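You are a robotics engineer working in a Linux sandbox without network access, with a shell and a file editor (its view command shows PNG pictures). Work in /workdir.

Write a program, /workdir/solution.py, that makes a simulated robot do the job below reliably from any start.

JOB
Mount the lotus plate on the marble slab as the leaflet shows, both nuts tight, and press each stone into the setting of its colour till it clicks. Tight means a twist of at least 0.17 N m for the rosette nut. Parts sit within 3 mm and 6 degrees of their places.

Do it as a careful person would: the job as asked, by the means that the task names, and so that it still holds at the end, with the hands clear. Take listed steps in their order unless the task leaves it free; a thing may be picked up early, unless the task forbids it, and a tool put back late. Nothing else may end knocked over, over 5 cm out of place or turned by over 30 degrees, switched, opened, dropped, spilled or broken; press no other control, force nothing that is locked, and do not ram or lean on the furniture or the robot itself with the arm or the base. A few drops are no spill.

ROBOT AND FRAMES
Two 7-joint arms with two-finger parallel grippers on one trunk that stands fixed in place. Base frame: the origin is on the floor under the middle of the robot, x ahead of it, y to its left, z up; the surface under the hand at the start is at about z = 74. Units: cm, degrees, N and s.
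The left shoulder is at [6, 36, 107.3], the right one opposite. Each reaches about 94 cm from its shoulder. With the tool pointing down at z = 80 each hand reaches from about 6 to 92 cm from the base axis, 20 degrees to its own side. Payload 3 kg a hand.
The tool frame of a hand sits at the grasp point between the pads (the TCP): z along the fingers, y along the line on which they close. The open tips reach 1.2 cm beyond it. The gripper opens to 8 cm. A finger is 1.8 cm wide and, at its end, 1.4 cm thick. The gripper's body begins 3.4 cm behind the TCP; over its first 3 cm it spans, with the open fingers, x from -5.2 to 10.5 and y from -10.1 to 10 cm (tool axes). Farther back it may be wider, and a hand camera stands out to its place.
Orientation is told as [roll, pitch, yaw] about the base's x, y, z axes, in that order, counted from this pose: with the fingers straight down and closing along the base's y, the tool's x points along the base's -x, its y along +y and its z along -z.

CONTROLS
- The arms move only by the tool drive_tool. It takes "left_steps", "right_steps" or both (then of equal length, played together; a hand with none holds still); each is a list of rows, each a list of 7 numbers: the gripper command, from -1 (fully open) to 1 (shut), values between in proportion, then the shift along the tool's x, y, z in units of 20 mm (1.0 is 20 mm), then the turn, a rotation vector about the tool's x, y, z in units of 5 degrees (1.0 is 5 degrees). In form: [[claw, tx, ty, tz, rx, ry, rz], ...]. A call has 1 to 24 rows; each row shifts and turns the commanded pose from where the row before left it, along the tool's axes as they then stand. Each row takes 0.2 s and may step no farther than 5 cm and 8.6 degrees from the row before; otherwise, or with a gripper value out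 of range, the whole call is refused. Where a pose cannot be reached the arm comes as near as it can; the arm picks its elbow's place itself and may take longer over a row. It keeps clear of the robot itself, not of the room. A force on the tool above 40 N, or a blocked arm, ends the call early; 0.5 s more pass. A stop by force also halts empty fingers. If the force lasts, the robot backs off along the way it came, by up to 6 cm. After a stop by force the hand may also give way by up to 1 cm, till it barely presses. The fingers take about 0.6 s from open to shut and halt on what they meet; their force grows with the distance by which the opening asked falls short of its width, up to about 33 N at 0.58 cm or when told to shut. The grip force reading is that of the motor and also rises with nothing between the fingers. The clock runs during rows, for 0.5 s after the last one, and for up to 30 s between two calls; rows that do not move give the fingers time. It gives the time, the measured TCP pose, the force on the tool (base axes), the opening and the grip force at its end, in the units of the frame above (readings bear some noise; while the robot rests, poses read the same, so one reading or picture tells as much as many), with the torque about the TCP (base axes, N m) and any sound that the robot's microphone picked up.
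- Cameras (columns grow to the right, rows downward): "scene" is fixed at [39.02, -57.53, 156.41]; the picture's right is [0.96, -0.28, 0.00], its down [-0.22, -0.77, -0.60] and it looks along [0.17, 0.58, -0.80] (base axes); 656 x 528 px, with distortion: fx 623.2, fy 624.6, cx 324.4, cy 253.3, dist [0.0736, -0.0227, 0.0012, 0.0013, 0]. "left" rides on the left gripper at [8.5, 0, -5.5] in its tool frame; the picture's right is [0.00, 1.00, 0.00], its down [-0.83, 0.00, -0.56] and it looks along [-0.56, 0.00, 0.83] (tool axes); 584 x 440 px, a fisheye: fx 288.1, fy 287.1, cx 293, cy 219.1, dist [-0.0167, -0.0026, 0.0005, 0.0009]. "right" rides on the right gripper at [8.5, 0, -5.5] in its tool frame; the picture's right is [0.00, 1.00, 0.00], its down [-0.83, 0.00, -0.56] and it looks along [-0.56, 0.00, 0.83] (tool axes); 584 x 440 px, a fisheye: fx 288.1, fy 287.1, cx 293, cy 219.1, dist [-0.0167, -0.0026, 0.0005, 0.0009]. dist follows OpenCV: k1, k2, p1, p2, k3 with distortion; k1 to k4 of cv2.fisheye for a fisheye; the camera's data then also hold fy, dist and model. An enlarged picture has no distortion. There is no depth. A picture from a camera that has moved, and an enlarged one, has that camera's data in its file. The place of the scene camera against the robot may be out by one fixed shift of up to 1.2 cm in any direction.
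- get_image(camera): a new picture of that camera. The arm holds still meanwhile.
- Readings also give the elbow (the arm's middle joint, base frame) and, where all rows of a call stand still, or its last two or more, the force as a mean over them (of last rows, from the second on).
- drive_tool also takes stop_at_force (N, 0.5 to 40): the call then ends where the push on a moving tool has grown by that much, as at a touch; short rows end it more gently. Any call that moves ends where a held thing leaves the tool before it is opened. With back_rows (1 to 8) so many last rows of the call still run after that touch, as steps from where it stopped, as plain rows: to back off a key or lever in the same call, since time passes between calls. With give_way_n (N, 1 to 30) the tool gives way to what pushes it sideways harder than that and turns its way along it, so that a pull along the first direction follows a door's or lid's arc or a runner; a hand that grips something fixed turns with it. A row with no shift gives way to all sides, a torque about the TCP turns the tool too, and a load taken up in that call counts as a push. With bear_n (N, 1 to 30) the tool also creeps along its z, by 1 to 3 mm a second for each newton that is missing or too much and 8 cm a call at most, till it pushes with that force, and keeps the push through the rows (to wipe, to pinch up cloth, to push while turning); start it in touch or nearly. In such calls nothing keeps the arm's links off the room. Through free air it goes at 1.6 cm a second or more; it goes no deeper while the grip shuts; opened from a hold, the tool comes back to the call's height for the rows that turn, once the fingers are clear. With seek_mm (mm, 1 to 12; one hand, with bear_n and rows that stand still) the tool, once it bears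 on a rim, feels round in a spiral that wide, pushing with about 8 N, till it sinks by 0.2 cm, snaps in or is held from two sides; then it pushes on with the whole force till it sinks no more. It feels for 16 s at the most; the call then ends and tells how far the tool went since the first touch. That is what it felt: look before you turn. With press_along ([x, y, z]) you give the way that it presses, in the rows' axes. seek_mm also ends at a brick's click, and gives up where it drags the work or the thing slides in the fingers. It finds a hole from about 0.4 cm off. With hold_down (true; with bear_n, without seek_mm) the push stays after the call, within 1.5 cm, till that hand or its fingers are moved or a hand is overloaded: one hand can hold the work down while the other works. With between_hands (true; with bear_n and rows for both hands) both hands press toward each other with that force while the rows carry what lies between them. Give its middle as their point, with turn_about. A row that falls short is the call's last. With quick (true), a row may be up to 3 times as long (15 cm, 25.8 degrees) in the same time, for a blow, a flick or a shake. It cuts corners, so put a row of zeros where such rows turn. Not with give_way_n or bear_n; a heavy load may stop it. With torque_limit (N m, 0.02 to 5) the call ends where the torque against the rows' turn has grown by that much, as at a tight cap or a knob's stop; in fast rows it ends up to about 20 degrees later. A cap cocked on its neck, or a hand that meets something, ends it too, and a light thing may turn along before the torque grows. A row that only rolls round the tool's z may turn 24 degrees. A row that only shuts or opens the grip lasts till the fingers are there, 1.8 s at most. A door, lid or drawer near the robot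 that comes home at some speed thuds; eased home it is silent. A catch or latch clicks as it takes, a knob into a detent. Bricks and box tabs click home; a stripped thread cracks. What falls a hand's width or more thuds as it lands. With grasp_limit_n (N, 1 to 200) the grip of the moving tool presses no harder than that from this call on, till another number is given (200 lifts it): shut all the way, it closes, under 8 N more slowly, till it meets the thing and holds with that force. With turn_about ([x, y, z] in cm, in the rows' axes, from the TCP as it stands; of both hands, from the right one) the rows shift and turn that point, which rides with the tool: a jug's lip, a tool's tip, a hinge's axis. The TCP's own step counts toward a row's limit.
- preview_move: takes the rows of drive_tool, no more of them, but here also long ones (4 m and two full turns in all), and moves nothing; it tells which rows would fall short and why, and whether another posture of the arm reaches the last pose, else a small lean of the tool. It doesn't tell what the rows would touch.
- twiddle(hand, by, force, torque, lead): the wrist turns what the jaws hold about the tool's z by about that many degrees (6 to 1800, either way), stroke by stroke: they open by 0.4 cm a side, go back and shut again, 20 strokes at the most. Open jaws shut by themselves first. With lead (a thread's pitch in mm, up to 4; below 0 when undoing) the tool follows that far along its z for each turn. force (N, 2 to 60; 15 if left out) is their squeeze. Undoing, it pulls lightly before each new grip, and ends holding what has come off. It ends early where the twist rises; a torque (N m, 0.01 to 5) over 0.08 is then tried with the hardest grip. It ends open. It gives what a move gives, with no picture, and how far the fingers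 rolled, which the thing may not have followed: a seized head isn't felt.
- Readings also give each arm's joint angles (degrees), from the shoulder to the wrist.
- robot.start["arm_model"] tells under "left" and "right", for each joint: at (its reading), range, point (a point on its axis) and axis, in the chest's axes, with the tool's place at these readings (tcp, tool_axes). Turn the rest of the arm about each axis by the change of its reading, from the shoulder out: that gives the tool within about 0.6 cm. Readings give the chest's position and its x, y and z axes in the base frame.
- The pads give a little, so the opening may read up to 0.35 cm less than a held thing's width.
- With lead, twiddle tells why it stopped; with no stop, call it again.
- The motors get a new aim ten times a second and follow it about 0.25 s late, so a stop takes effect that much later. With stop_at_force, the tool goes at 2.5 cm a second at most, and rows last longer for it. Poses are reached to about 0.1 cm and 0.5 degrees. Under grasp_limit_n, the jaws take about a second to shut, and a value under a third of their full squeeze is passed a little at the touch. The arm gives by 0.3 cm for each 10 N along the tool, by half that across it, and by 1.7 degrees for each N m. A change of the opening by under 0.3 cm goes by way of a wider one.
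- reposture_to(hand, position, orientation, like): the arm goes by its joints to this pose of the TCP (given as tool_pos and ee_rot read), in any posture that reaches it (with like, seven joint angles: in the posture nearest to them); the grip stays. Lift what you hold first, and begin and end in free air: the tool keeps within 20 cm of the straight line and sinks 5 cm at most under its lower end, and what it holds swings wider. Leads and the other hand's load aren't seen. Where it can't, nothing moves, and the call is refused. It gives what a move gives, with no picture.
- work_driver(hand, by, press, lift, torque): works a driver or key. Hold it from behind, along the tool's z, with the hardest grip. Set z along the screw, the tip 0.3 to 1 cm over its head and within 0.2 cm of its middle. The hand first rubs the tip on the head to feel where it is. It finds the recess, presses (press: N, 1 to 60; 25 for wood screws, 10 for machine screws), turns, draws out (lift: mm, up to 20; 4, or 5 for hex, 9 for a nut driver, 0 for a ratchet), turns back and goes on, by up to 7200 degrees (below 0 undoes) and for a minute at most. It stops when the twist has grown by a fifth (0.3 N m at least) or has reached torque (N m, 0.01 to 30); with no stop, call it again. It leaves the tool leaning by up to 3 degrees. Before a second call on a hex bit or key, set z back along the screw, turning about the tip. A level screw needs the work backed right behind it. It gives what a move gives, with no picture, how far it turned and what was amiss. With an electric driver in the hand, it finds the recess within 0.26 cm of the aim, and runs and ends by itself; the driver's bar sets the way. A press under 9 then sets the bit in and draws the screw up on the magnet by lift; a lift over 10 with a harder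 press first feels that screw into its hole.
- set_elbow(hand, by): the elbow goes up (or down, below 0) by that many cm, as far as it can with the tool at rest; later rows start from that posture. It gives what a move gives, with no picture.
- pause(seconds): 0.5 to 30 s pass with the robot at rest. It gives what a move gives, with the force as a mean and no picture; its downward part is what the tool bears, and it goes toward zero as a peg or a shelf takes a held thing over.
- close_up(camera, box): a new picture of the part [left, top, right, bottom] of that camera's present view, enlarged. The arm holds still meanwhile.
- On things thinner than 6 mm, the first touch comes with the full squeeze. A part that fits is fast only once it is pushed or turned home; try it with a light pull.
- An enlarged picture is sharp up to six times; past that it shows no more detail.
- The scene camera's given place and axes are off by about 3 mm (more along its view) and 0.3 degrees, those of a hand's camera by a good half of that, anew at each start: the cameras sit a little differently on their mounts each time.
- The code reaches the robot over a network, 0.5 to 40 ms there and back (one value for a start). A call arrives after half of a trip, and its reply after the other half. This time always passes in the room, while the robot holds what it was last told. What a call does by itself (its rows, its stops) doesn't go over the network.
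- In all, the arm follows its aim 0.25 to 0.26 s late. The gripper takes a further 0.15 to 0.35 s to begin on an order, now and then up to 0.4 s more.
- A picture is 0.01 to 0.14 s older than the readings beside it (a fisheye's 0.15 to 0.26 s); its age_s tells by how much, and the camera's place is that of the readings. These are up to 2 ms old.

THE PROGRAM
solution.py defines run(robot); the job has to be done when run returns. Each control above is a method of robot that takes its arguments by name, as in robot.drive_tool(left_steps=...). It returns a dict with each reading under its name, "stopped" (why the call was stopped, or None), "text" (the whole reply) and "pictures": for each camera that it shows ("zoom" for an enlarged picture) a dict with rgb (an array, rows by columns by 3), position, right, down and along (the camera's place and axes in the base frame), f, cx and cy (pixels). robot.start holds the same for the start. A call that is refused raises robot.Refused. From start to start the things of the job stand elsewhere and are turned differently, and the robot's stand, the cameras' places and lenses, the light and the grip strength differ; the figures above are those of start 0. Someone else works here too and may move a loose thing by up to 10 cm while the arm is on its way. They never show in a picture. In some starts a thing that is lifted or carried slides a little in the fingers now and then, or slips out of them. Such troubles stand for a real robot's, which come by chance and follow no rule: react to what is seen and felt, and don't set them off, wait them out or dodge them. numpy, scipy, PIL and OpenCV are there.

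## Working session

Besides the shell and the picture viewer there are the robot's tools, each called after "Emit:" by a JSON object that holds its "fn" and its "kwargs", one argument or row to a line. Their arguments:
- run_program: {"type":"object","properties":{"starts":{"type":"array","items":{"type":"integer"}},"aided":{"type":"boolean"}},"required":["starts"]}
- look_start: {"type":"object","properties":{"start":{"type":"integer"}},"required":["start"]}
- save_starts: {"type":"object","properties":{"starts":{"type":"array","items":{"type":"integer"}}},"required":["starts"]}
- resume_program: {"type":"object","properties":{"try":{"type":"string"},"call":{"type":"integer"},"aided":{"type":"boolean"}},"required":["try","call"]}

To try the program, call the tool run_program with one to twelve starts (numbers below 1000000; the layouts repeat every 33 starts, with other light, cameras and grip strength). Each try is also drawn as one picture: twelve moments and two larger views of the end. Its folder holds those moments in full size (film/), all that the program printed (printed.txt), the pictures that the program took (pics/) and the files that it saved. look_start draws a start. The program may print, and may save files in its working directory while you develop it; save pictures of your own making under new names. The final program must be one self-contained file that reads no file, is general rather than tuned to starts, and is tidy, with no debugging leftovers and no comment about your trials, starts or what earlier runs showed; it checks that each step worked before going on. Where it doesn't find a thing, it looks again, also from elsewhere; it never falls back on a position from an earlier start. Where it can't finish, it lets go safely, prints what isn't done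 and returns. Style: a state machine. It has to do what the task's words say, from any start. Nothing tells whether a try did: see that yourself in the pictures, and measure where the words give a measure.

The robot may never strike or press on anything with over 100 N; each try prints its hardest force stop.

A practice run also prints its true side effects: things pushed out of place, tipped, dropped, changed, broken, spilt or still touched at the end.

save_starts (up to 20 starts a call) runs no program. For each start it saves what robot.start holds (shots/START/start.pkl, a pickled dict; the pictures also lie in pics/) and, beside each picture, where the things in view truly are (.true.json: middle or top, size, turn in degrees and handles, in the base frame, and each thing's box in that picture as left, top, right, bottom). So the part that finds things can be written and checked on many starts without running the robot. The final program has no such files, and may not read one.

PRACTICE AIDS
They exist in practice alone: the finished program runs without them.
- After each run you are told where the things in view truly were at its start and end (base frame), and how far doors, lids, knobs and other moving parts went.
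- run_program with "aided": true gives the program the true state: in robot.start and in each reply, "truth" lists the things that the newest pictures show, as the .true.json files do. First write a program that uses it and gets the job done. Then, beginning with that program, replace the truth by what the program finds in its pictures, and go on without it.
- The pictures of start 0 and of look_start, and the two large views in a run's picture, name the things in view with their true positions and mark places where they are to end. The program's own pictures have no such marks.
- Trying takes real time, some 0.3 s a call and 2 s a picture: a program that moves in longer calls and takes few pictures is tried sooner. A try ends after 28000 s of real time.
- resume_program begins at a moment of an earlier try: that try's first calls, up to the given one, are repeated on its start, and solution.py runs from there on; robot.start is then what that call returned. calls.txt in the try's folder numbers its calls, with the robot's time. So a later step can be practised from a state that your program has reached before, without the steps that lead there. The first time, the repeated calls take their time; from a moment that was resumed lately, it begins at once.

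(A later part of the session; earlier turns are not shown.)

Emit:
{"fn": "run_program", "kwargs": {
  "starts": [58,1,3,7,13,22],
  "aided": true
}}

```text
start 58: the program ran to its end; ended at 1053 s after 894 calls; force stops 0; side effects: none; picture: runs/035_start58/film.png
truly, at the start (base frame, cm): marble slab middle [71.0, -5.0, 77.0], turned -90.0 degrees; lotus plate middle [75.5, 17.8, 76.0], turned 0.0 degrees; rosette nut middle [56.1, 21.6, 76.1], turned -136.0 degrees; rosette nut middle [63.2, -19.7, 76.1], turned 121.0 degrees; white stone middle [74.6, -31.0, 76.0], turned 176.0 degrees; purple stone middle [65.4, -30.5, 76.0], turned -148.0 degrees; orange stone middle [77.8, -22.8, 76.0], turned 158.0 degrees; teal stone middle [84.9, -2.2, 76.0], turned 89.0 degrees; pink stone middle [89.4, -5.7, 74.8], turned 69.0 degrees; green stone middle [83.9, -27.0, 76.0], turned 113.0 degrees; black stone middle [57.8, -11.6, 76.0], turned 151.0 degrees; red stone middle [49.9, -13.0, 75.4], turned -60.0 degrees; blue stone middle [53.7, -31.0, 74.8], turned 113.0 degrees; yellow stone middle [87.8, 5.1, 76.0], turned -95.0 degrees; grey work board middle [72.0, -5.0, 74.6], turned -90.0 degrees; plaque leaflet middle [101.6, -2.9, 87.3], turned -91.0 degrees
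truly, at the end (base frame, cm): marble slab middle [71.1, -4.9, 77.0], turned -90.0 degrees; lotus plate middle [72.9, -4.9, 78.2], turned -90.0 degrees; rosette nut middle [71.1, 3.9, 78.7], turned -149.0 degrees; rosette nut middle [71.0, -13.7, 78.7], turned -178.0 degrees; white stone middle [66.7, -4.9, 78.7], turned 165.0 degrees; purple stone middle [68.0, -8.0, 78.7], turned -69.0 degrees; orange stone middle [68.0, -1.8, 78.7], turned 86.0 degrees; teal stone middle [78.7, -5.0, 78.7], turned -73.0 degrees; pink stone middle [74.3, -1.8, 78.7], turned -18.0 degrees; green stone middle [75.5, -5.0, 78.7], turned 114.0 degrees; black stone middle [71.2, -0.5, 78.7], turned 162.0 degrees; red stone middle [71.1, -4.9, 79.2], turned -60.0 degrees; blue stone middle [74.2, -8.1, 78.7], turned -7.0 degrees; yellow stone middle [71.1, -9.3, 78.7], turned -49.0 degrees; blue work t-shirt middle [69.9, 39.1, 79.0]
cpu 144; A nut holds a twist of 0.36 N m. | A nut holds a twist of 0.36 N m. | set down teal | set down yellow | set down pink | set down pink | The plate is mounted, both nuts are tight and all stones are set.

start 1: the program ran to its end; ended at 285 s after 284 calls; force stops 0; side effects: none; picture: runs/035_start1/film.png
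truly, at the start (base frame, cm): marble slab middle [54.7, -1.0, 77.0], turned -94.0 degrees; lotus plate middle [70.5, 22.8, 76.0], turned 0.0 degrees; rosette nut middle [49.3, 17.0, 74.9], turned -122.0 degrees; rosette nut middle [72.6, -12.4, 76.1], turned 42.0 degrees; white stone middle [54.9, -26.6, 76.0], turned -70.0 degrees; purple stone middle [75.7, -6.0, 76.0], turned -52.0 degrees; orange stone middle [82.4, -20.2, 76.0], turned 156.0 degrees; teal stone middle [45.0, -17.1, 74.8], turned -122.0 degrees; pink stone middle [69.9, -3.6, 76.0], turned -134.0 degrees; green stone middle [76.7, -27.3, 76.0], turned -142.0 degrees; black stone middle [73.5, 7.3, 76.0], turned -76.0 degrees; red stone middle [59.0, -27.3, 76.5], turned -46.0 degrees; blue stone middle [77.3, -23.6, 76.0], turned -167.0 degrees; yellow stone middle [69.6, -7.5, 76.0], turned 146.0 degrees; folded blue t-shirt middle [69.6, -48.6, 76.9], turned -89.0 degrees; folded blue t-shirt middle [70.9, -48.3, 74.9], turned -91.0 degrees
truly, at the end (base frame, cm): marble slab middle [54.7, -1.0, 77.0], turned -94.0 degrees; lotus plate middle [56.5, -1.1, 78.2], turned -94.0 degrees; rosette nut middle [49.3, 17.0, 74.9], turned -122.0 degrees; rosette nut middle [72.6, -12.4, 76.1], turned 42.0 degrees; white stone middle [54.9, -26.6, 76.0], turned -70.0 degrees; purple stone middle [75.7, -6.0, 76.0], turned -52.0 degrees; orange stone middle [82.4, -20.2, 76.0], turned 156.0 degrees; teal stone middle [45.0, -17.1, 74.8], turned -122.0 degrees; pink stone middle [69.9, -3.6, 76.0], turned -134.0 degrees; green stone middle [76.7, -27.3, 76.0], turned -142.0 degrees; black stone middle [73.5, 7.3, 76.0], turned -76.0 degrees; red stone middle [59.0, -27.3, 76.5], turned -46.0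 degrees; blue stone middle [77.3, -23.6, 76.0], turned -167.0 degrees; yellow stone middle [69.6, -7.5, 76.0], turned 146.0 degrees; blue work t-shirt middle [64.9, 44.1, 79.0]; folded blue t-shirt middle [69.6, -48.6, 76.9], turned -89.0 degrees
cpu 36; put_plate_back: the plate did not go onto the studs | mount_plate: DROP plate | The plate is mounted, both nuts are tight and all stones are set.

start 3: the program ran to its end; ended at 374 s after 350 calls; force stops 0; side effects: none; picture: runs/035_start3/film.png
truly, at the start (base frame, cm): marble slab middle [66.0, -5.0, 77.0], turned -90.0 degrees; lotus plate middle [70.5, 17.8, 76.0], turned 0.0 degrees; rosette nut middle [48.1, 15.7, 74.9], turned -134.0 degrees; rosette nut middle [82.0, 1.1, 76.1], turned 34.0 degrees; white stone middle [48.2, -12.7, 74.8], turned 153.0 degrees; purple stone middle [52.8, -16.6, 76.0], turned -135.0 degrees; orange stone middle [81.7, -26.7, 76.0], turned -154.0 degrees; teal stone middle [69.9, -33.8, 76.0], turned -49.0 degrees; pink stone middle [84.0, -15.9, 74.8], turned 81.0 degrees; green stone middle [53.8, -27.4, 76.0], turned 82.0 degrees; black stone middle [82.6, -31.1, 76.0], turned 15.0 degrees; red stone middle [51.1, -22.0, 76.5], turned 10.0 degrees; blue stone middle [80.4, -22.3, 76.0], turned 100.0 degrees; yellow stone middle [81.5, 6.4, 76.0], turned 13.0 degrees; folded blue t-shirt middle [69.6, -53.6, 76.9], turned -89.0 degrees; folded blue t-shirt middle [70.9, -53.3, 74.9], turned -91.0 degrees
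truly, at the end (base frame, cm): marble slab middle [66.0, -5.0, 77.0], turned -90.0 degrees; lotus plate middle [67.1, 0.6, 79.4], turned -68.0 degrees; rosette nut middle [48.1, 15.7, 74.9], turned -134.0 degrees; rosette nut middle [82.0, 1.1, 76.1], turned 34.0 degrees; white stone middle [48.2, -12.7, 74.8], turned 153.0 degrees; purple stone middle [52.8, -16.6, 76.0], turned -135.0 degrees; orange stone middle [81.7, -26.7, 76.0], turned -154.0 degrees; teal stone middle [69.9, -33.8, 76.0], turned -49.0 degrees; pink stone middle [84.0, -15.9, 74.8], turned 81.0 degrees; green stone middle [53.8, -27.4, 76.0], turned 82.0 degrees; black stone middle [82.6, -31.1, 76.0], turned 15.0 degrees; red stone middle [51.1, -22.0, 76.5], turned 10.0 degrees; blue stone middle [80.4, -22.3, 76.0], turned 100.0 degrees; yellow stone middle [81.5, 6.4, 76.0], turned 13.0 degrees; blue work t-shirt middle [64.9, 39.1, 79.0]
cpu 54; pick: it is no longer where it was | pick: it slipped as it was lifted | put_plate_back: the plate did not go onto the studs | mount_plate: DROP plate | locate_plate: there is no free view of the place | locate_plate: there is no free view of the place | locate_plate: there is no free view of the place | locate_plate: there is no free view of the place | locate_plate: there is no free view of the place | locate_plate: there is no free view of the place | locate_plate: there is no free view of the place | locate_plate: there is no free view of the place | Not done: plate

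start 7: the program ran to its end; ended at 285 s after 269 calls; force stops 0; side effects: none; picture: runs/035_start7/film.png
truly, at the start (base frame, cm): marble slab middle [56.7, -8.4, 77.0], turned 0.0 degrees; lotus plate middle [70.5, 12.8, 76.0], turned 0.0 degrees; rosette nut middle [77.3, 0.4, 76.1], turned -29.0 degrees; rosette nut middle [53.9, 18.7, 76.1], turned -55.0 degrees; white stone middle [84.9, -18.0, 74.8], turned -92.0 degrees; purple stone middle [67.8, -33.3, 76.0], turned 128.0 degrees; orange stone middle [74.1, -38.8, 76.0], turned -143.0 degrees; teal stone middle [54.7, 5.0, 76.0], turned 102.0 degrees; pink stone middle [80.1, -18.0, 76.0], turned 92.0 degrees; green stone middle [52.6, -35.2, 76.0], turned -169.0 degrees; black stone middle [47.6, -33.8, 74.8], turned 101.0 degrees; red stone middle [57.9, -25.5, 76.5], turned 151.0 degrees; blue stone middle [81.8, -31.5, 76.0], turned -105.0 degrees; yellow stone middle [65.3, -26.6, 76.0], turned 91.0 degrees; folded blue t-shirt middle [69.6, -58.6, 76.9], turned -89.0 degrees; folded blue t-shirt middle [70.9, -58.3, 74.9], turned -91.0 degrees
truly, at the end (base frame, cm): marble slab middle [56.7, -8.4, 77.0], turned 0.0 degrees; lotus plate middle [56.6, -6.6, 78.2], turned 0.0 degrees; rosette nut middle [77.3, 0.4, 76.1], turned -29.0 degrees; rosette nut middle [53.9, 18.7, 76.1], turned -55.0 degrees; white stone middle [84.9, -18.0, 74.8], turned -92.0 degrees; purple stone middle [67.8, -33.3, 76.0], turned 128.0 degrees; orange stone middle [74.1, -38.8, 76.0], turned -143.0 degrees; teal stone middle [54.7, 5.0, 76.0], turned 102.0 degrees; pink stone middle [80.1, -18.0, 76.0], turned 92.0 degrees; green stone middle [52.6, -35.2, 76.0], turned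 -169.0 degrees; black stone middle [47.6, -33.8, 74.8], turned 101.0 degrees; red stone middle [57.9, -25.5, 76.5], turned 151.0 degrees; blue stone middle [81.8, -31.5, 76.0], turned -105.0 degrees; yellow stone middle [65.3, -26.6, 76.0], turned 91.0 degrees; blue work t-shirt middle [64.9, 34.1, 79.0]
cpu 39; put_plate_back: the plate did not go onto the studs | mount_plate: DROP plate | The plate is mounted, both nuts are tight and all stones are set.

start 13: the program ran to its end; ended at 576 s after 558 calls; force stops 0; side effects: none; picture: runs/035_start13/film.png
truly, at the start (base frame, cm): marble slab middle [64.8, 0.3, 77.0], turned -90.0 degrees; lotus plate middle [70.5, 22.8, 76.0], turned 0.0 degrees; rosette nut middle [46.1, -8.1, 74.9], turned 128.0 degrees; rosette nut middle [48.4, 27.2, 74.9], turned 50.0 degrees; white stone middle [45.5, -2.4, 74.8], turned 55.0 degrees; purple stone middle [81.5, -3.9, 76.0], turned -80.0 degrees; orange stone middle [72.4, -28.1, 76.0], turned 71.0 degrees; teal stone middle [69.2, -23.8, 76.0], turned 78.0 degrees; pink stone middle [52.4, -0.6, 76.0], turned 165.0 degrees; green stone middle [75.4, -13.4, 76.0], turned 3.0 degrees; black stone middle [55.2, -22.6, 76.0], turned 21.0 degrees; red stone middle [76.0, -22.5, 76.5], turned -60.0 degrees; blue stone middle [54.0, -14.8, 76.0], turned 173.0 degrees; yellow stone middle [80.8, -21.9, 76.0], turned -146.0 degrees; grey work board middle [67.0, 0.0, 74.6], turned -90.0 degrees; blue work t-shirt middle [64.9, 44.1, 79.0]
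truly, at the end (base frame, cm): marble slab middle [64.8, 0.3, 77.0], turned -90.0 degrees; lotus plate middle [66.6, 0.3, 78.2], turned -90.0 degrees; rosette nut middle [46.1, -8.1, 74.9], turned 128.0 degrees; rosette nut middle [48.4, 27.2, 74.9], turned 50.0 degrees; white stone middle [45.5, -2.4, 74.8], turned 55.0 degrees; purple stone middle [81.5, -3.9, 76.0], turned -80.0 degrees; orange stone middle [72.4, -28.1, 76.0], turned 71.0 degrees; teal stone middle [69.2, -23.8, 76.0], turned 78.0 degrees; pink stone middle [52.4, -0.6, 76.0], turned 165.0 degrees; green stone middle [75.4, -13.4, 76.0], turned 3.0 degrees; black stone middle [55.2, -22.6, 76.0], turned 21.0 degrees; red stone middle [76.0, -22.5, 76.5], turned -60.0 degrees; blue stone middle [54.0, -14.8, 76.0], turned 173.0 degrees; yellow stone middle [80.8, -21.9, 76.0], turned -146.0 degrees; blue work t-shirt middle [64.9, 44.1, 79.0]; folded blue t-shirt middle [69.6, -48.6, 76.9], turned -89.0 degrees
cpu 102; put_plate_back: the plate did not go onto the studs | mount_plate: DROP plate | locate_plate: the plate was not found | locate_plate: the plate was not found | locate_plate: the plate was not found | The plate is mounted, both nuts are tight and all stones are set.

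start 22: the program ran to its end; ended at 393 s after 382 calls; force stops 0; side effects: none; picture: runs/035_start22/film.png
truly, at the start (base frame, cm): marble slab middle [66.0, 0.0, 77.0], turned -90.0 degrees; lotus plate middle [70.5, 22.8, 76.0], turned 0.0 degrees; rosette nut middle [53.3, 4.0, 76.1], turned -97.0 degrees; rosette nut middle [47.6, -1.8, 74.9], turned -38.0 degrees; white stone middle [48.2, -22.6, 74.8], turned 44.0 degrees; purple stone middle [68.0, -13.9, 76.0], turned 17.0 degrees; orange stone middle [64.2, -25.3, 76.0], turned -27.0 degrees; teal stone middle [52.4, -22.5, 76.0], turned 3.0 degrees; pink stone middle [63.7, -15.5, 76.0], turned -112.0 degrees; green stone middle [76.7, -13.8, 76.0], turned -166.0 degrees; black stone middle [48.4, 10.2, 74.8], turned -19.0 degrees; red stone middle [80.8, -11.2, 76.5], turned -68.0 degrees; blue stone middle [83.9, -24.2, 74.8], turned -30.0 degrees; yellow stone middle [78.4, -23.1, 76.0], turned 138.0 degrees; folded blue t-shirt middle [69.6, -48.6, 76.9], turned -89.0 degrees; folded blue t-shirt middle [70.9, -48.3, 74.9], turned -91.0 degrees
truly, at the end (base frame, cm): marble slab middle [66.0, 0.0, 77.0], turned -90.0 degrees; lotus plate middle [67.9, 0.0, 78.2], turned -90.0 degrees; rosette nut middle [53.3, 4.0, 76.1], turned -97.0 degrees; rosette nut middle [47.6, -1.8, 74.9], turned -38.0 degrees; white stone middle [48.2, -22.6, 74.8], turned 44.0 degrees; purple stone middle [68.0, -13.9, 76.0], turned 17.0 degrees; orange stone middle [64.2, -25.3, 76.0], turned -27.0 degrees; teal stone middle [52.4, -22.5, 76.0], turned 3.0 degrees; pink stone middle [63.7, -15.5, 76.0], turned -112.0 degrees; green stone middle [76.7, -13.8, 76.0], turned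 -166.0 degrees; black stone middle [48.4, 10.2, 74.8], turned -19.0 degrees; red stone middle [80.8, -11.2, 76.5], turned -68.0 degrees; blue stone middle [83.9, -24.2, 74.8], turned -30.0 degrees; yellow stone middle [78.4, -23.1, 76.0], turned 138.0 degrees; blue work t-shirt middle [64.9, 44.1, 79.0]; folded blue t-shirt middle [69.6, -48.6, 76.9], turned -89.0 degrees
cpu 58; put_plate_back: the plate did not go onto the studs | mount_plate: DROP plate | locate_plate: the plate was not found | pick: it is no longer where it was | The plate is mounted, both nuts are tight and all stones are set.
```

```bash
cd /workdir; ls; wc -l dev/src/*.py; cat mk.sh; grep -n "DEBUG\|STEP(" dev/src/*.py
```

```text
dev
log.txt
mk.sh
pics
runs
shots
solution.py
start0
view
    40 dev/src/00_head.py
   118 dev/src/05_geom.py
    61 dev/src/10_pic.py
   125 dev/src/20_find.py
    88 dev/src/25_edges.py
    25 dev/src/27_colours.py
    64 dev/src/28_evidence.py
   241 dev/src/30_shape.py
   116 dev/src/40_world.py
   296 dev/src/50_arm.py
   115 dev/src/60_plan.py
   742 dev/src/70_job.py
  2031 total
#!/bin/bash
# mk.sh [extra dev files]: concatenates the sources
cd /workdir; cat dev/src/*.py > solution.py; for f in "$@"; do cat dev/$f.py >> solution.py; done
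dev/src/70_job.py:115:            DEBUG('on plate', best.kind, self.world.plate.local(best.pose.p), round(best.pose.tilt), best.clarity)
dev/src/70_job.py:288:            DEBUG('on plate', kind, world.plate.local(fits[0].pose.p), round(fits[0].pose.tilt), fits[0].clarity)
dev/src/70_job.py:416:        DEBUG('hold', kind, moved.p - middle.p, Rotation.from_matrix(moved.R).as_rotvec(degrees=True)[1], best, score(middle))
dev/src/70_job.py:479:        DEBUG('plate in hand', off.p, Rotation.from_matrix(off.R).as_rotvec(degrees=True), round(share, 2))
dev/src/70_job.py:488:            DEBUG('plate down', round((arm.pose.p - goal.p) @ up, 2), arm.reading("ft_force"))
dev/src/70_job.py:552:        DEBUG('nut touch', goal.local(arm.pose.p), arm.reading("ft_force"), length)
dev/src/70_job.py:555:            DEBUG('nut seek', goal.local(arm.pose.p), arm.reading("ft_force"), arm.reply["stopped"])
dev/src/70_job.py:601:        DEBUG('stroke', length, round(self.turned), bool(stopped), self.arm.reading("moment"), self.arm.reading("ft_force"), self.arm.gap)
dev/src/70_job.py:615:            STEP(arm, unloaded)
dev/src/70_job.py:627:        DEBUG('nut seat', seat.local(seen.p))
dev/src/70_job.py:649:        DEBUG('plate', before.local(world.plate.p))
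dev/src/70_job.py:655:        DEBUG('push', name, goal.local(arm.pose.p), arm.reading("ft_force"), world.clicks)
dev/src/70_job.py:658:            DEBUG('seek', name, goal.local(arm.pose.p), arm.reading("ft_force"), world.clicks)
dev/src/70_job.py:680:                    DEBUG('again', name, tools[k].local(arm.pose.p), self.world.clicks)
```

```bash
cd /workdir; cat dev/src/70_job.py
```

```text
# ---------------------------------------------------------------------------------------------- the state machine

SURVEY = (("left", 56, 18), ("left", 82, 18), ("left", 82, -6), ("right", 56, -6), ("right", 56, -30), ("right", 82, -30))
PATIENCE = 8            # setbacks after which a step of the leaflet is given up
THREAD_TURNS = 2400     # degrees from the stud's tip to the plate
TIGHT = 0.17            # N m
NUT_OPENING = 3.3
LOOSE = "a stone that came loose"


def from_slant(degrees):
    """A cost for viewpoints: the line of sight should be so far from the vertical."""
    return lambda sight, tools: np.abs(angle_between(sight, UP) - degrees) / 10


class Job:
    """Each state is a method that does one step, checks it and returns the next state, or raises a Setback."""

    def __init__(self, robot):
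        self.robot, self.world = robot, World()
        self.arms = {side: Arm(robot, side, self.world) for side in SHOULDER}
        self.arm = self.arms["left"]
        self.todo, self.undone = ["plate", "nut", "nut", *STONE_ORDER], []
        self.setbacks = self.searches = self.restagings = 0
        self.calibrated = self.mounted = False
        self.part = None            # the loose part being dealt with; None for the plate
        self.grips, self.shunned = [], []
        self.grip = None            # the grip in force, while the hand carries something
        self.destination = None     # the state that delivers it
        self.plate_home = None      # where the plate was taken from
        self.last_place = None      # where a missing part was last seen
        self.ruled_out = []         # places where it has been looked for
        self.hints = []             # places on the slab where it seems to lie
        self.blobs = []             # places where something was seen but not recognised
        self.unread = []            # pictures that wait till the cameras are calibrated
        self.stud = None            # the stud whose nut is being turned
        self.turned = 0.0           # how far it has been turned

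    def run(self):
        state = self.survey
        while state is not None:
            try:
                state = state()
            except (Setback, self.robot.Refused) as trouble:
                print(f"{state.__name__}: {trouble}")
                self.setbacks += 1
                state = self.recover if state not in (self.recover, self.finish) or self.setbacks < 2 * PATIENCE else None
        left_over = self.undone + self.todo
        print("Not done: " + ", ".join(left_over) if left_over else "The plate is mounted, both nuts are tight and all stones are set.")

    # ------------------------------------------------------------------------------------------ looking

    def use(self, arm):
        """Makes this the working arm and parks the other one."""
        for other in self.arms.values():
            if other is not arm:
                other.park()
        self.arm = arm

    def look(self, target, distance, radius, cost, off_axis=(10.0, 34.0), preferred=None):
        """A picture of the target from the cheapest free viewpoint."""
        options = []
        for arm in [self.arm] if self.grip else self.arms.values():
            tools, sight = arm.viewpoints(target, distance, off_axis)
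            if len(sight):
                costs = cost(sight, tools) + arm.effort(tools) + arm.awkwardness(tools)
                costs += (arm is not self.arm) + 50 * (preferred not in (None, arm))
                options += [(costs[k], arm, tools[k]) for k in np.argsort(costs)[:6]]
        for _, arm, tool in sorted(options, key=lambda option: option[0]):
            self.use(arm)
            if arm.go(tool):
                if not self.grip:
                    arm.set_opening(8.0)
                return arm.picture(target, radius)
        raise Setback("there is no free view of the place")

    def look_round(self, target, distance, radius, preferred=None, count=2):
        """One picture from above and the others from different sides."""
        pictures = [self.look(target, distance, radius, from_slant(0), preferred=preferred)]

        def cost(sight, tools):
            alike = sum(np.maximum(35 + 20 * k - angle_between(sight, picture.camera.p - target), 0) for k, picture in enumerate(pictures))
            return from_slant(42)(sight, tools) + alike / 5

        while len(pictures) < count:
            pictures.append(self.look(target, distance, radius, cost, preferred=self.arm))
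        return pictures

    def overview(self):
        """Wide and sharp pictures of the whole work place, from other sides at each search."""
        def cost(sight, tools):
            wanted = turn(130 * self.searches, 25 * min(self.searches, 1))[:, 2]
            return angle_between(sight, wanted) / 4 + 3 * np.abs(np.sin(np.radians(2 * tools.yaw)))

        wide, sharp = [], []
        for side, *place in SURVEY:
            wide.append(self.look(np.r_[place, BOARD_Z], 34, 18.3, cost, (19.0,), self.arms[side]))
            sharp += self.arm.tiles(np.r_[place, BOARD_Z], 18.3)
        self.searches += 1
        return wide, sharp

    def note_parts(self, pictures):
        found, self.blobs = find_parts(pictures, self.world)
        known = self.world.parts
        known += [part for part in found if (part.clarity > 1.6 or not self.world.over_slab(part.pose.p))
                  and all(np.linalg.norm(part.pose.p - other.pose.p) > 1.2 for other in known)]

    def examine(self, place):
        """Measures the parts at this place from close by; returns them."""
        nearer = min(self.arms.values(), key=lambda arm: np.linalg.norm(SHOULDER[arm.side] - place) - 8 * (arm is self.arm))
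        if self.world.over_slab(place):
            best = find_on_slab(self.todo[0], self.look_round(place, 17, 4, nearer, 3), self.world)[0]
            DEBUG('on plate', best.kind, self.world.plate.local(best.pose.p), round(best.pose.tilt), best.clarity)
            found = [best] if best.clarity > (0.55 if best.kind == "white" else 1.35) else []
        else:
            found = find_parts(self.look_round(place, 17, 4, nearer), self.world, place)[0]
        for part in found:
            part.examined = np.linalg.norm((part.pose.p - place)[:2]) < 2.2
        kept = [old for old in self.world.parts if np.linalg.norm((old.pose.p - place)[:2]) > 2.0
                and all(np.linalg.norm(old.pose.p - new.pose.p) > 1.2 for new in found if new.examined)]
        self.world.parts = kept + [new for new in found if all(np.linalg.norm(old.pose.p - new.pose.p) > 1.2 for old in kept)]
        return [part for part in found if part.examined]

    def slab_views(self, arm):
        """Four pictures of the slab with the hand turned and tilted differently in each."""
        pictures, taken = [], []
        for pitch, off_axis in ((20, 22.0), (-12, 30.0), (45, 14.0), (0, 22.0)):
            def cost(sight, tools):
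                alike = sum(np.maximum(90 - angle_between(tools.R[..., 1], R[:, 1]), 0) for R in taken)
                return np.abs(angles_of(arm.side, tools)[0][:, 1] - pitch) / 10 + alike / 15

            pictures.append(self.look(self.world.slab.p, 25, 13, cost, (off_axis,), arm))
            taken.append(self.arm.pose.R)
        return pictures

    def measure_plate(self):
        """Measures the plate where it was last seen; tells whether it is still there."""
        world = self.world
        pictures = self.look_round(world.plate.p, 22, 10.5)
        pose, share = fit_resting(plate_edges(world.filled), world.plate, pictures, 0.5, [world.board, world.slab])
        if share > 0.4:
            world.plate = pose
        return share > 0.4

    def recheck_plate(self):
        """Corrects the mounted plate's place by a picture from where the hand is; tells whether it is still there."""
        world = self.world
        picture = self.arm.picture((world.plate.p + self.arm.pose([0, 0, 4.0])) / 2, 8)
        pose, share = fit_edges(plate_edges(world.filled), world.plate, [picture], 0.3, (20, 20, 1e3, 1e3, 1e3, 10))
        if share > 0.3:
            world.plate = pose
        return share > 0.3

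    # ------------------------------------------------------------------------------------------ states: finding things

    def survey(self):
        world = self.world
        pictures, self.unread = self.overview()
        if world.leaflet is None:
            board = find_board(pictures)
            if board is None:
                raise Setback("the work board was not found")
            for arm in self.arms.values():
                arm.grey[:] = board_colour([picture for picture in pictures if picture.grey is arm.grey], board)
            world.board = fit_edges(BOARD_EDGES, board, pictures, 0.5, LEVEL)[0]
            world.leaflet = find_leaflet(pictures, world.board)
            if world.leaflet is None:
                raise Setback("the leaflet was not found")
        slab = find_slab(pictures, world.leaflet)
        if slab is None:
            raise Setback("the slab was not found")
        self.move_slab(fit_edges(SLAB_EDGES, slab, pictures, 0.9, (0, 0, 10, 1, 1, 0))[0])
        if not self.mounted and not (self.grip and self.part is None):
            world.plate = find_plate(pictures, BOARD_Z, world.leaflet) or find_plate(pictures, world.slab.p[2], world.leaflet)
        return self.measure_slab

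    def move_slab(self, pose):
        if self.mounted:
            self.world.plate = pose @ self.world.slab.inverse() @ self.world.plate
        self.world.slab = pose

    def measure_slab(self):
        """The slab's exact pose; the first time it also shows how each camera sits on its hand."""
        level, poses = [Pose([0, 0, BOARD_Z + SLAB_SIZE[2]])], []
        for arm in [self.arm] if self.calibrated else [self.arms["right"], self.arms["left"]]:
            pose, share = fit_resting(SLAB_EDGES, self.world.slab, self.slab_views(arm), 0.5, level, not self.calibrated)
            if share < 0.45:
                self.world.slab_lost = True
                raise Setback("the slab is not where it was")
            poses.append(pose)
        self.move_slab(Pose(np.mean([pose.p for pose in poses], 0), Rotation.from_matrix([pose.R for pose in poses]).mean().as_matrix()))
        self.calibrated, self.world.slab_lost = True, False
        if self.unread:
            self.world.board = fit_edges(BOARD_EDGES, self.world.board, self.unread, 0.4, LEVEL)[0]
            self.note_parts(self.unread)
            self.unread = []
        return self.destination if self.grip else self.choose

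    def choose(self):
        if not self.todo:
            return self.finish
        if self.stud is not None:
            return self.tighten if self.turned > THREAD_TURNS else self.run_down
        return {"plate": self.locate_plate, LOOSE: self.press_again}.get(self.todo[0], self.locate_part)

    def advance(self):
        """Ticks off the present step of the leaflet."""
        world = self.world
        if self.todo.pop(0) == LOOSE:
            world.clicks = len(world.filled)
        if world.clicks < len(world.filled):
            self.todo.insert(0, LOOSE)
        self.setbacks = self.searches = self.restagings = 0
        self.shunned, self.ruled_out, self.hints, self.last_place, self.stud = [], [], [], None, None
        return self.choose

    def locate_plate(self):
        world = self.world
        self.part = None
        if world.plate is not None and not self.measure_plate():
            pictures = [self.look(world.plate.p, 34, 20, from_slant(0), (19.0,))]
            world.plate = find_plate(pictures, float(world.floor(world.plate.p)), world.leaflet)
            if world.plate is not None and not self.measure_plate():
                world.plate = None
        if world.plate is None:
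            raise Setback("the plate was not found")
        off = world.slab.inverse() @ world.plate
        if np.hypot(*off.p[:2]) < 0.25 and abs(off.p[2]) < 0.2 and abs(off.yaw) < 2 and off.tilt < 2:
            self.mounted = True
            return self.advance
        world.parts = [part for part in world.parts if min(solid.distance(part.pose.p) for solid in plate_solids(world.plate)) > 0.7]
        holds = ways_to_hold(BOSS)
        holds = holds[(holds.fingertips(BOSS) > 0.92) & (holds.poses.tilt > 150) & (np.abs(holds.poses.p[:, 0]) < 0.45)]
        holds = Holds((holds.poses[:, None] @ SPINS[None]).flat(), *np.repeat([holds.widths, holds.costs], len(SPINS.p), axis=1))
        seat = (world.slab @ BOSS_MIDDLE).flat()
        self.grips = plan_grips(self.arms.values(), (world.plate @ BOSS_MIDDLE).flat(), holds, ["red"], self.shunned,
                                lambda arm, some: delivery_costs(arm, seat, some, PLATE_PIECES)[1][:, 0], spare=0.55)
        self.destination = self.mount_plate
        return self.pick

    def likely_places(self, kind):
        """Where a part of this kind may be, the likeliest first; the longer the search, the more is doubted."""
        parts = sorted(self.world.parts, key=lambda part: (not part.examined, -part.lead))
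        kinds = [part.kind for part in parts]
        places = self.hints + [part.pose.p for part in parts if part.kind == kind]
        places += [part.pose.p for part in sorted(parts, key=lambda part: -part.clarity)
                   if part.pose.tilt > 50 or kinds.count(part.kind) > self.todo.count(part.kind) or self.searches > 1 + part.examined]
        places += self.blobs[:8] if self.searches > 1 else []
        return [place for place in places if all(np.linalg.norm(place - other) > 1.2 for other in self.ruled_out)]

    def locate_part(self):
        """Examines the likeliest place for the part that is needed next."""
        kind = self.todo[0]
        places = self.likely_places(kind)
        if self.last_place is not None or not places:
            return self.search
        place = places[0]
        expected = any(part.pose.p is place and part.kind == kind and part.clarity > 1.2 for part in self.world.parts)
        self.ruled_out.append(place)
        seen = self.examine(place)
        found = [part for part in seen if part.kind == kind]
        if not found:
            self.ruled_out += [part.pose.p for part in seen]
            self.last_place = place if expected else None
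            return self.locate_part
        self.part, self.ruled_out, self.hints = max(found, key=lambda part: part.clarity), [], []
        return self.plan_pick

    def search(self):
        """Looks for a missing part: first round its last place, then everywhere; and on the slab, if that is in vain."""
        world, kind, place = self.world, self.todo[0], self.last_place
        self.ruled_out, self.last_place = [], None
        if place is not None:
            place, pictures = place * [1, 1, 0] + BOARD_Z * UP, []
            for slant in (0, 30):
                self.look(place, 28, 15, from_slant(slant))
                pictures += self.arm.tiles(place, 15)
            self.note_parts(pictures)
< truncated lines 281-455 >
... break
        else:
            raise Setback("no free spot could be reached")
        arm.slide(tools[k].shifted(-0.12 * UP), 0.4, stop_at_force=2.5)
        self.world.parts.append(Part(part.kind, arm.pose @ grip.hold, part.clarity, part.lead, True))
        self.let_go(grip.width + 1.2)
        self.restagings += 1
        if self.restagings > 5:
            raise Setback("it could not be stood upright")
        return self.choose

    # ------------------------------------------------------------------------------------------ states: the plate

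    def mount_plate(self):
        """Measures the plate in the hand and lowers it; where it lands on the studs' tips, it is tried a little to each side."""
        arm, grip, world = self.arm, self.grip, self.world
        up = world.slab.axis
        tools, costs = delivery_costs(arm, (world.slab @ BOSS_MIDDLE).flat(), self.present_hold())
        if self.bring(tools[0], costs[0], 3.0 * up) is None:
            return self.put_plate_back
        picture = arm.picture(arm.pose(grip.hold.p), 8)
        expected = arm.pose @ grip.hold @ BOSS_MIDDLE.inverse()
        seen, share = fit_edges(plate_edges(["red"]), expected, [picture], 0.6, (3, 3, 10, 1, 1, 0.3))
        off = expected.inverse() @ seen
        DEBUG('plate in hand', off.p, Rotation.from_matrix(off.R).as_rotvec(degrees=True), round(share, 2))
        if share > 0.4:
            grip.hold = arm.pose.inverse() @ seen @ BOSS_MIDDLE
        elif not self.setbacks:
            return self.put_plate_back
        for x, y in ((0, 0), (0, 0.15), (0, -0.15), (0.15, 0), (-0.15, 0)):
            goal = world.slab @ Pose([x, y, 0]) @ BOSS_MIDDLE @ grip.hold.inverse()
            arm.settle(goal.shifted((STUD_HEIGHT + 0.3) * up))
            arm.slide(goal.shifted(-0.15 * up), 0.25, stop_at_force=4)
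            DEBUG('plate down', round((arm.pose.p - goal.p) @ up, 2), arm.reading("ft_force"))
            if not arm.holds(grip.width):
                raise Setback("the plate slipped out")
            if (arm.pose.p - goal.p) @ up < 0.7:
                world.plate = world.slab
                self.let_go(grip.width + 1.0)
                self.restagings += 1
                if self.restagings > 2:
                    world.slab_lost = True
                    raise Setback("the plate does not come to lie on the studs")
                return self.locate_plate
        return self.put_plate_back

    def put_plate_back(self):
        """Lays the plate where it was taken from, so that the slab can be measured with a free view and the grip made anew."""
        arm, grip, world = self.arm, self.grip, self.world
        tool = self.plate_home @ BOSS_MIDDLE @ grip.hold.inverse()
        arm.rise(2.0)
        if self.bring(tool.flat(), np.zeros(1), 3.0 * UP) is None:
            raise Setback("the plate cannot be brought back")
        arm.slide(tool.shifted(-0.2 * UP), 0.4, stop_at_force=4)
        world.plate, world.slab_lost = self.plate_home, True
        self.let_go(grip.width + 1.0)
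        self.shunned.append(grip.tool)
        raise Setback("the plate did not go onto the studs")

    # ------------------------------------------------------------------------------------------ states: the nuts

    def stroke(self, arm, stud, fingertips=1.0, longest=216):
        """The tool's pose at the start of the best free stroke round the stud, and its length; that is 0 if there is none."""
        tools = self.world.slab @ Pose([stud, 0, fingertips + TIP], hand_turn(np.arange(0, 360, 6)))
        twists = angles_of(arm.side, tools)[1]
        order = np.argsort(-twists)[np.sort(-twists).searchsorted(-140):]
        costs = np.where(twists > -140, arm.costs(tools, NUT_OPENING, skip=[stud]), np.inf)[order]
        for count in range(longest // 6, 3, -2):
            windows = np.lib.stride_tricks.sliding_window_view(costs, count + 1).mean(1)
            if np.isfinite(windows.min()):
                return tools[order[windows.argmin()]], 6 * count
        return None, 0

    def studs_for(self, arm):
        """The bare studs round which this hand has room to turn, the nearest first."""
        studs = [stud for stud in STUDS if stud not in self.world.nuts and self.stroke(arm, stud)[1]]
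        return sorted(studs, key=lambda stud: np.linalg.norm(self.world.nut_seat(stud).p - SHOULDER[arm.side]))

    def start_nut(self):
        """Sets the nut on a stud's tip and gives it its first turn."""
        arm, grip, world = self.arm, self.grip, self.world
        studs = self.studs_for(arm)
        if not studs or not self.fit_for_seat(self.present_hold())[0]:
            return self.set_down
        stud = studs[0]
        start, length = self.stroke(arm, stud)
        seat = Pose(world.nut_seat(stud, STUD_HEIGHT).p, start.R @ swing(grip.hold.axis, -UP) @ grip.hold.R)
        if self.bring((seat @ grip.hold.inverse()).flat(), np.zeros(1), 2.0 * world.slab.axis) is None:
            return self.set_down
        if not self.measure_hold():
            raise Setback("the nut slid in the fingers")
        if not self.recheck_plate():
            world.slab_lost = True
            raise Setback("the plate is not where it was")
        goal, up = seat @ grip.hold.inverse(), world.slab.axis
        arm.settle(goal.shifted(0.25 * up), 0.04)
        arm.slide(goal.shifted(-0.8 * up), 0.1, stop_at_force=3)
        DEBUG('nut touch', goal.local(arm.pose.p), arm.reading("ft_force"), length)
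        if (goal.p - arm.pose.p) @ up < 0.35:
            arm.seek(-up, 5, 3)
            DEBUG('nut seek', goal.local(arm.pose.p), arm.reading("ft_force"), arm.reply["stopped"])
        if not 0.3 < (goal.p - arm.pose.p) @ up < 0.72 or not arm.holds(grip.width):
            world.slab_lost = True
            raise Setback("the nut did not go onto the stud")
        arm.play([[1, 0, 0, 0.04, 0, 0, 0]], grasp_limit_n=15)
        arm.roll(length, 18)
        arm.set_opening(NUT_OPENING)
        arm.load, self.grip = (), None
        world.nuts.append(stud)
        self.stud, self.turned = stud, length
        return self.run_down

    def reach_round_nut(self, fingertips, longest):
        """Brings the open fingers round the nut at the start of a stroke; returns the stroke's length."""
        if self.turned > 2 * THREAD_TURNS:
            self.setbacks = PATIENCE
            raise Setback("the nut turns without getting tight")
        start, length = self.stroke(self.arm, self.stud, fingertips, longest)
        if not length:
            self.use(next(arm for arm in self.arms.values() if arm is not self.arm))
            raise Setback("the hand has no room to turn the nut")
        arm = self.arm
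        arm.set_opening(NUT_OPENING)
        if np.linalg.norm(arm.pose.p - start.p) > 2.5:
            if not arm.go(start.shifted(-3.5 * start.axis), then=[start]):
                raise Setback("the hand cannot get back to the nut")
        else:
            arm.roll(angles_of(arm.side, arm.pose)[1] - angles_of(arm.side, start)[1] or 0.01)
        if arm.slide(start, 0.4, stop_at_force=6):
            raise Setback("the fingers met something beside the nut")
        arm.settle(start, 0.07)
        return length

    def grip_nut(self, force):
        if not self.arm.shut(2 * SHAPES["nut"].radius + 0.04, force):
            self.world.nuts.remove(self.stud)
            self.last_place, self.stud = self.arm.pose.p, None
            raise Setback("the nut is not on its stud")

    def run_down(self):
        """One stroke with a light grip, to spin the nut down till it meets the plate."""
        length, arm = self.reach_round_nut(1.0, 216), self.arm
        self.grip_nut(15)
        before = angles_of(arm.side, arm.pose)[1]
        stopped = arm.roll(length, torque_limit=0.07)
        self.turned += max(before - angles_of(arm.side, arm.pose)[1], 60)
        DEBUG('stroke', length, round(self.turned), bool(stopped), self.arm.reading("moment"), self.arm.reading("ft_force"), self.arm.gap)
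        return self.tighten if self.turned > THREAD_TURNS * (0.7 if stopped else 1.15) else self.run_down

    def tighten(self):
        """Turns on in small steps with the hardest grip, till the twist is ample or the pads ride up on the flutes."""
        length, arm = self.reach_round_nut(0.75, 120), self.arm
        unloaded = arm.resting_twist()
        self.grip_nut(200)
        enough = TIGHT + np.interp(self.turned, [THREAD_TURNS, 1.5 * THREAD_TURNS], [0.06, 0.01])
        narrowest, twists = arm.gap, []
        for rolled in np.arange(0, length, 1.5):
            arm.roll(1.5)
            twists.append(arm.twist - unloaded)
            narrowest, twist = min(narrowest, arm.gap), sum(twists[-4:]) / 4
            STEP(arm, unloaded)
            if twist > 2 * TIGHT or (twist > enough and rolled > 36 and arm.gap > narrowest + 0.035):
                print(f"A nut holds a twist of {twist:.2f} N m.")
                return self.inspect_nut
        self.turned += length
        return self.run_down

    def inspect_nut(self):
        self.let_go(NUT_OPENING)
        seat = self.world.nut_seat(self.stud)
        views = views_of(self.look_round(seat.p, 17, 3, self.arm), seat.p)
        seen = climb(lambda pose: likeness("nut", pose, views)[0], seat, FREE_STEPS[:3])[0]
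        DEBUG('nut seat', seat.local(seen.p))
        if seat.local(seen.p)[2] > 0.3:
            raise Setback("the nut is tight before it meets the plate")
        return self.advance

    # ------------------------------------------------------------------------------------------ states: the stones

    def press_stone(self):
        arm, grip, world, name = self.arm, self.grip, self.world, self.todo[0]
        if not self.fit_for_seat(self.present_hold())[0]:
            return self.set_down
        up = world.plate.axis
        tools, costs = delivery_costs(arm, self.seats(), self.present_hold())
        k = self.bring(tools[0], costs[0], 3.0 * up)
        if k is None:
            return self.set_down
        if not self.measure_hold():
            raise Setback("the stone slid in the fingers")
        before = world.plate
        if not self.recheck_plate():
            world.slab_lost = True
            raise Setback("the plate is not where it was")
        DEBUG('plate', before.local(world.plate.p))
        goal = self.seats()[k] @ grip.hold.inverse()
        depth = mouth(name)[1] - SETTING_FLOOR
        arm.settle(goal.shifted((depth + 0.2) * up), 0.04)
        clicks = world.clicks
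        arm.slide(goal.shifted(-0.25 * up), 0.12, stop_at_force=5)
        DEBUG('push', name, goal.local(arm.pose.p), arm.reading("ft_force"), world.clicks)
        if world.clicks <= clicks and arm.holds(grip.width):
            arm.seek(-up, 10, 4)
            DEBUG('seek', name, goal.local(arm.pose.p), arm.reading("ft_force"), world.clicks)
        sunk = (arm.pose.p - goal.p) @ up < depth - 0.1
        if world.clicks <= clicks and not (sunk and arm.resists_pull(up)):
            raise Setback(f"the {name} stone did not click into its setting")
        world.filled.append(name)
        self.let_go(grip.width + RELEASE)
        return self.advance

    def push_on(self, name):
        """Presses on a stone in its setting with the shut fingers; tells whether they met it."""
        top, up = self.world.seat(name) @ Pose([0, 0, SHAPES[name].height / 2]), self.world.plate.axis
        turns = hand_turn(*grid(range(0, 360, 15), (-24, 0, 24, 40)).T)
        lowest = np.outer(-np.sign(turns[:, 2, 0].round(2)), [PAD_HALF_WIDTH, 0, 0]) + [0, 0, TIP]
        tools = Pose(top.p, turns) @ Pose(-lowest)
        for arm in sorted(self.arms.values(), key=lambda arm: arm is not self.arm):
            costs = arm.costs(tools, 0.1, skip=[name]) + arm.effort(tools)
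            for k in np.argsort(costs)[:min(np.isfinite(costs).sum(), 6)]:
                self.use(arm)
                arm.set_opening(0.1)
                if arm.go(tools[k].shifted(2.5 * up), then=[tools[k]]):
                    arm.settle(tools[k].shifted(0.7 * up), 0.1)
                    met = arm.slide(tools[k].shifted(-0.7 * up), 0.1, stop_at_force=8)
                    DEBUG('again', name, tools[k].local(arm.pose.p), self.world.clicks)
                    arm.rise(3.0)
                    return bool(met)
        raise Setback(f"the {name} stone cannot be reached")

    def press_again(self):
        """A click is missing: presses on the last stone, then on its neighbours, till it is heard."""
        world = self.world
        last = SETTINGS[world.filled[-1]] if world.filled else 0
        for name in sorted(world.filled, key=lambda name: np.linalg.norm(SETTINGS[name] - last)):
            if world.clicks < len(world.filled) and not self.push_on(name):
                world.filled.remove(name)
                self.todo.insert(1, name)
        return self.advance

    # ------------------------------------------------------------------------------------------ states: trouble and the end

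    def recover(self):
        """Gets the hand clear after a setback and decides where to take the work up again."""
        arm, world = self.arm, self.world
        if self.grip and not arm.holds(self.grip.width):
            self.last_place, self.grip, arm.load = arm.pose.p, None, ()
            if self.part is None:
                world.plate = None
        if not self.grip and arm.opening == 0:
            arm.set_opening(arm.gap + RELEASE)
        if arm.room(arm.pose.flat())[0] < 1.5:
            arm.rise(3.0)
        if self.setbacks > PATIENCE:
            return self.give_up
        if world.leaflet is None or world.slab is None or (world.plate is None and not self.grip):
            return self.survey
        if world.slab_lost or not self.calibrated:
            return self.survey if self.setbacks % 2 == 0 and not self.grip else self.find_slab_again
        if self.grip:
            return self.set_down if self.part and self.setbacks % 2 == 0 else self.destination
        return self.choose

    def find_slab_again(self):
        pictures = [self.look(self.world.slab.p, 38, 23, from_slant(0), (14.0,))]
        slab = find_slab(pictures, self.world.leaflet)
        if slab is not None and np.linalg.norm((slab.p - self.world.slab.p)[:2]) > 0.5:
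            self.move_slab(fit_edges(SLAB_EDGES, slab, pictures, 0.9, (0, 0, 10, 1, 1, 0))[0])
        return self.measure_slab

    def give_up(self):
        """Leaves the present step undone; what the hand holds is first lowered till it rests, and let go."""
        if self.grip:
            arm = self.arm
            arm.slide(arm.pose.shifted((TABLE_Z - arm.pose.p[2]) * UP), 0.5, stop_at_force=3)
            self.let_go(self.grip.width + 1.0)
        if not self.mounted or not self.todo:
            return self.finish
        self.undone.append(self.todo[0])
        return self.advance

    def finish(self):
        for arm in self.arms.values():
            arm.park()


def run(robot):
    Job(robot).run()
```

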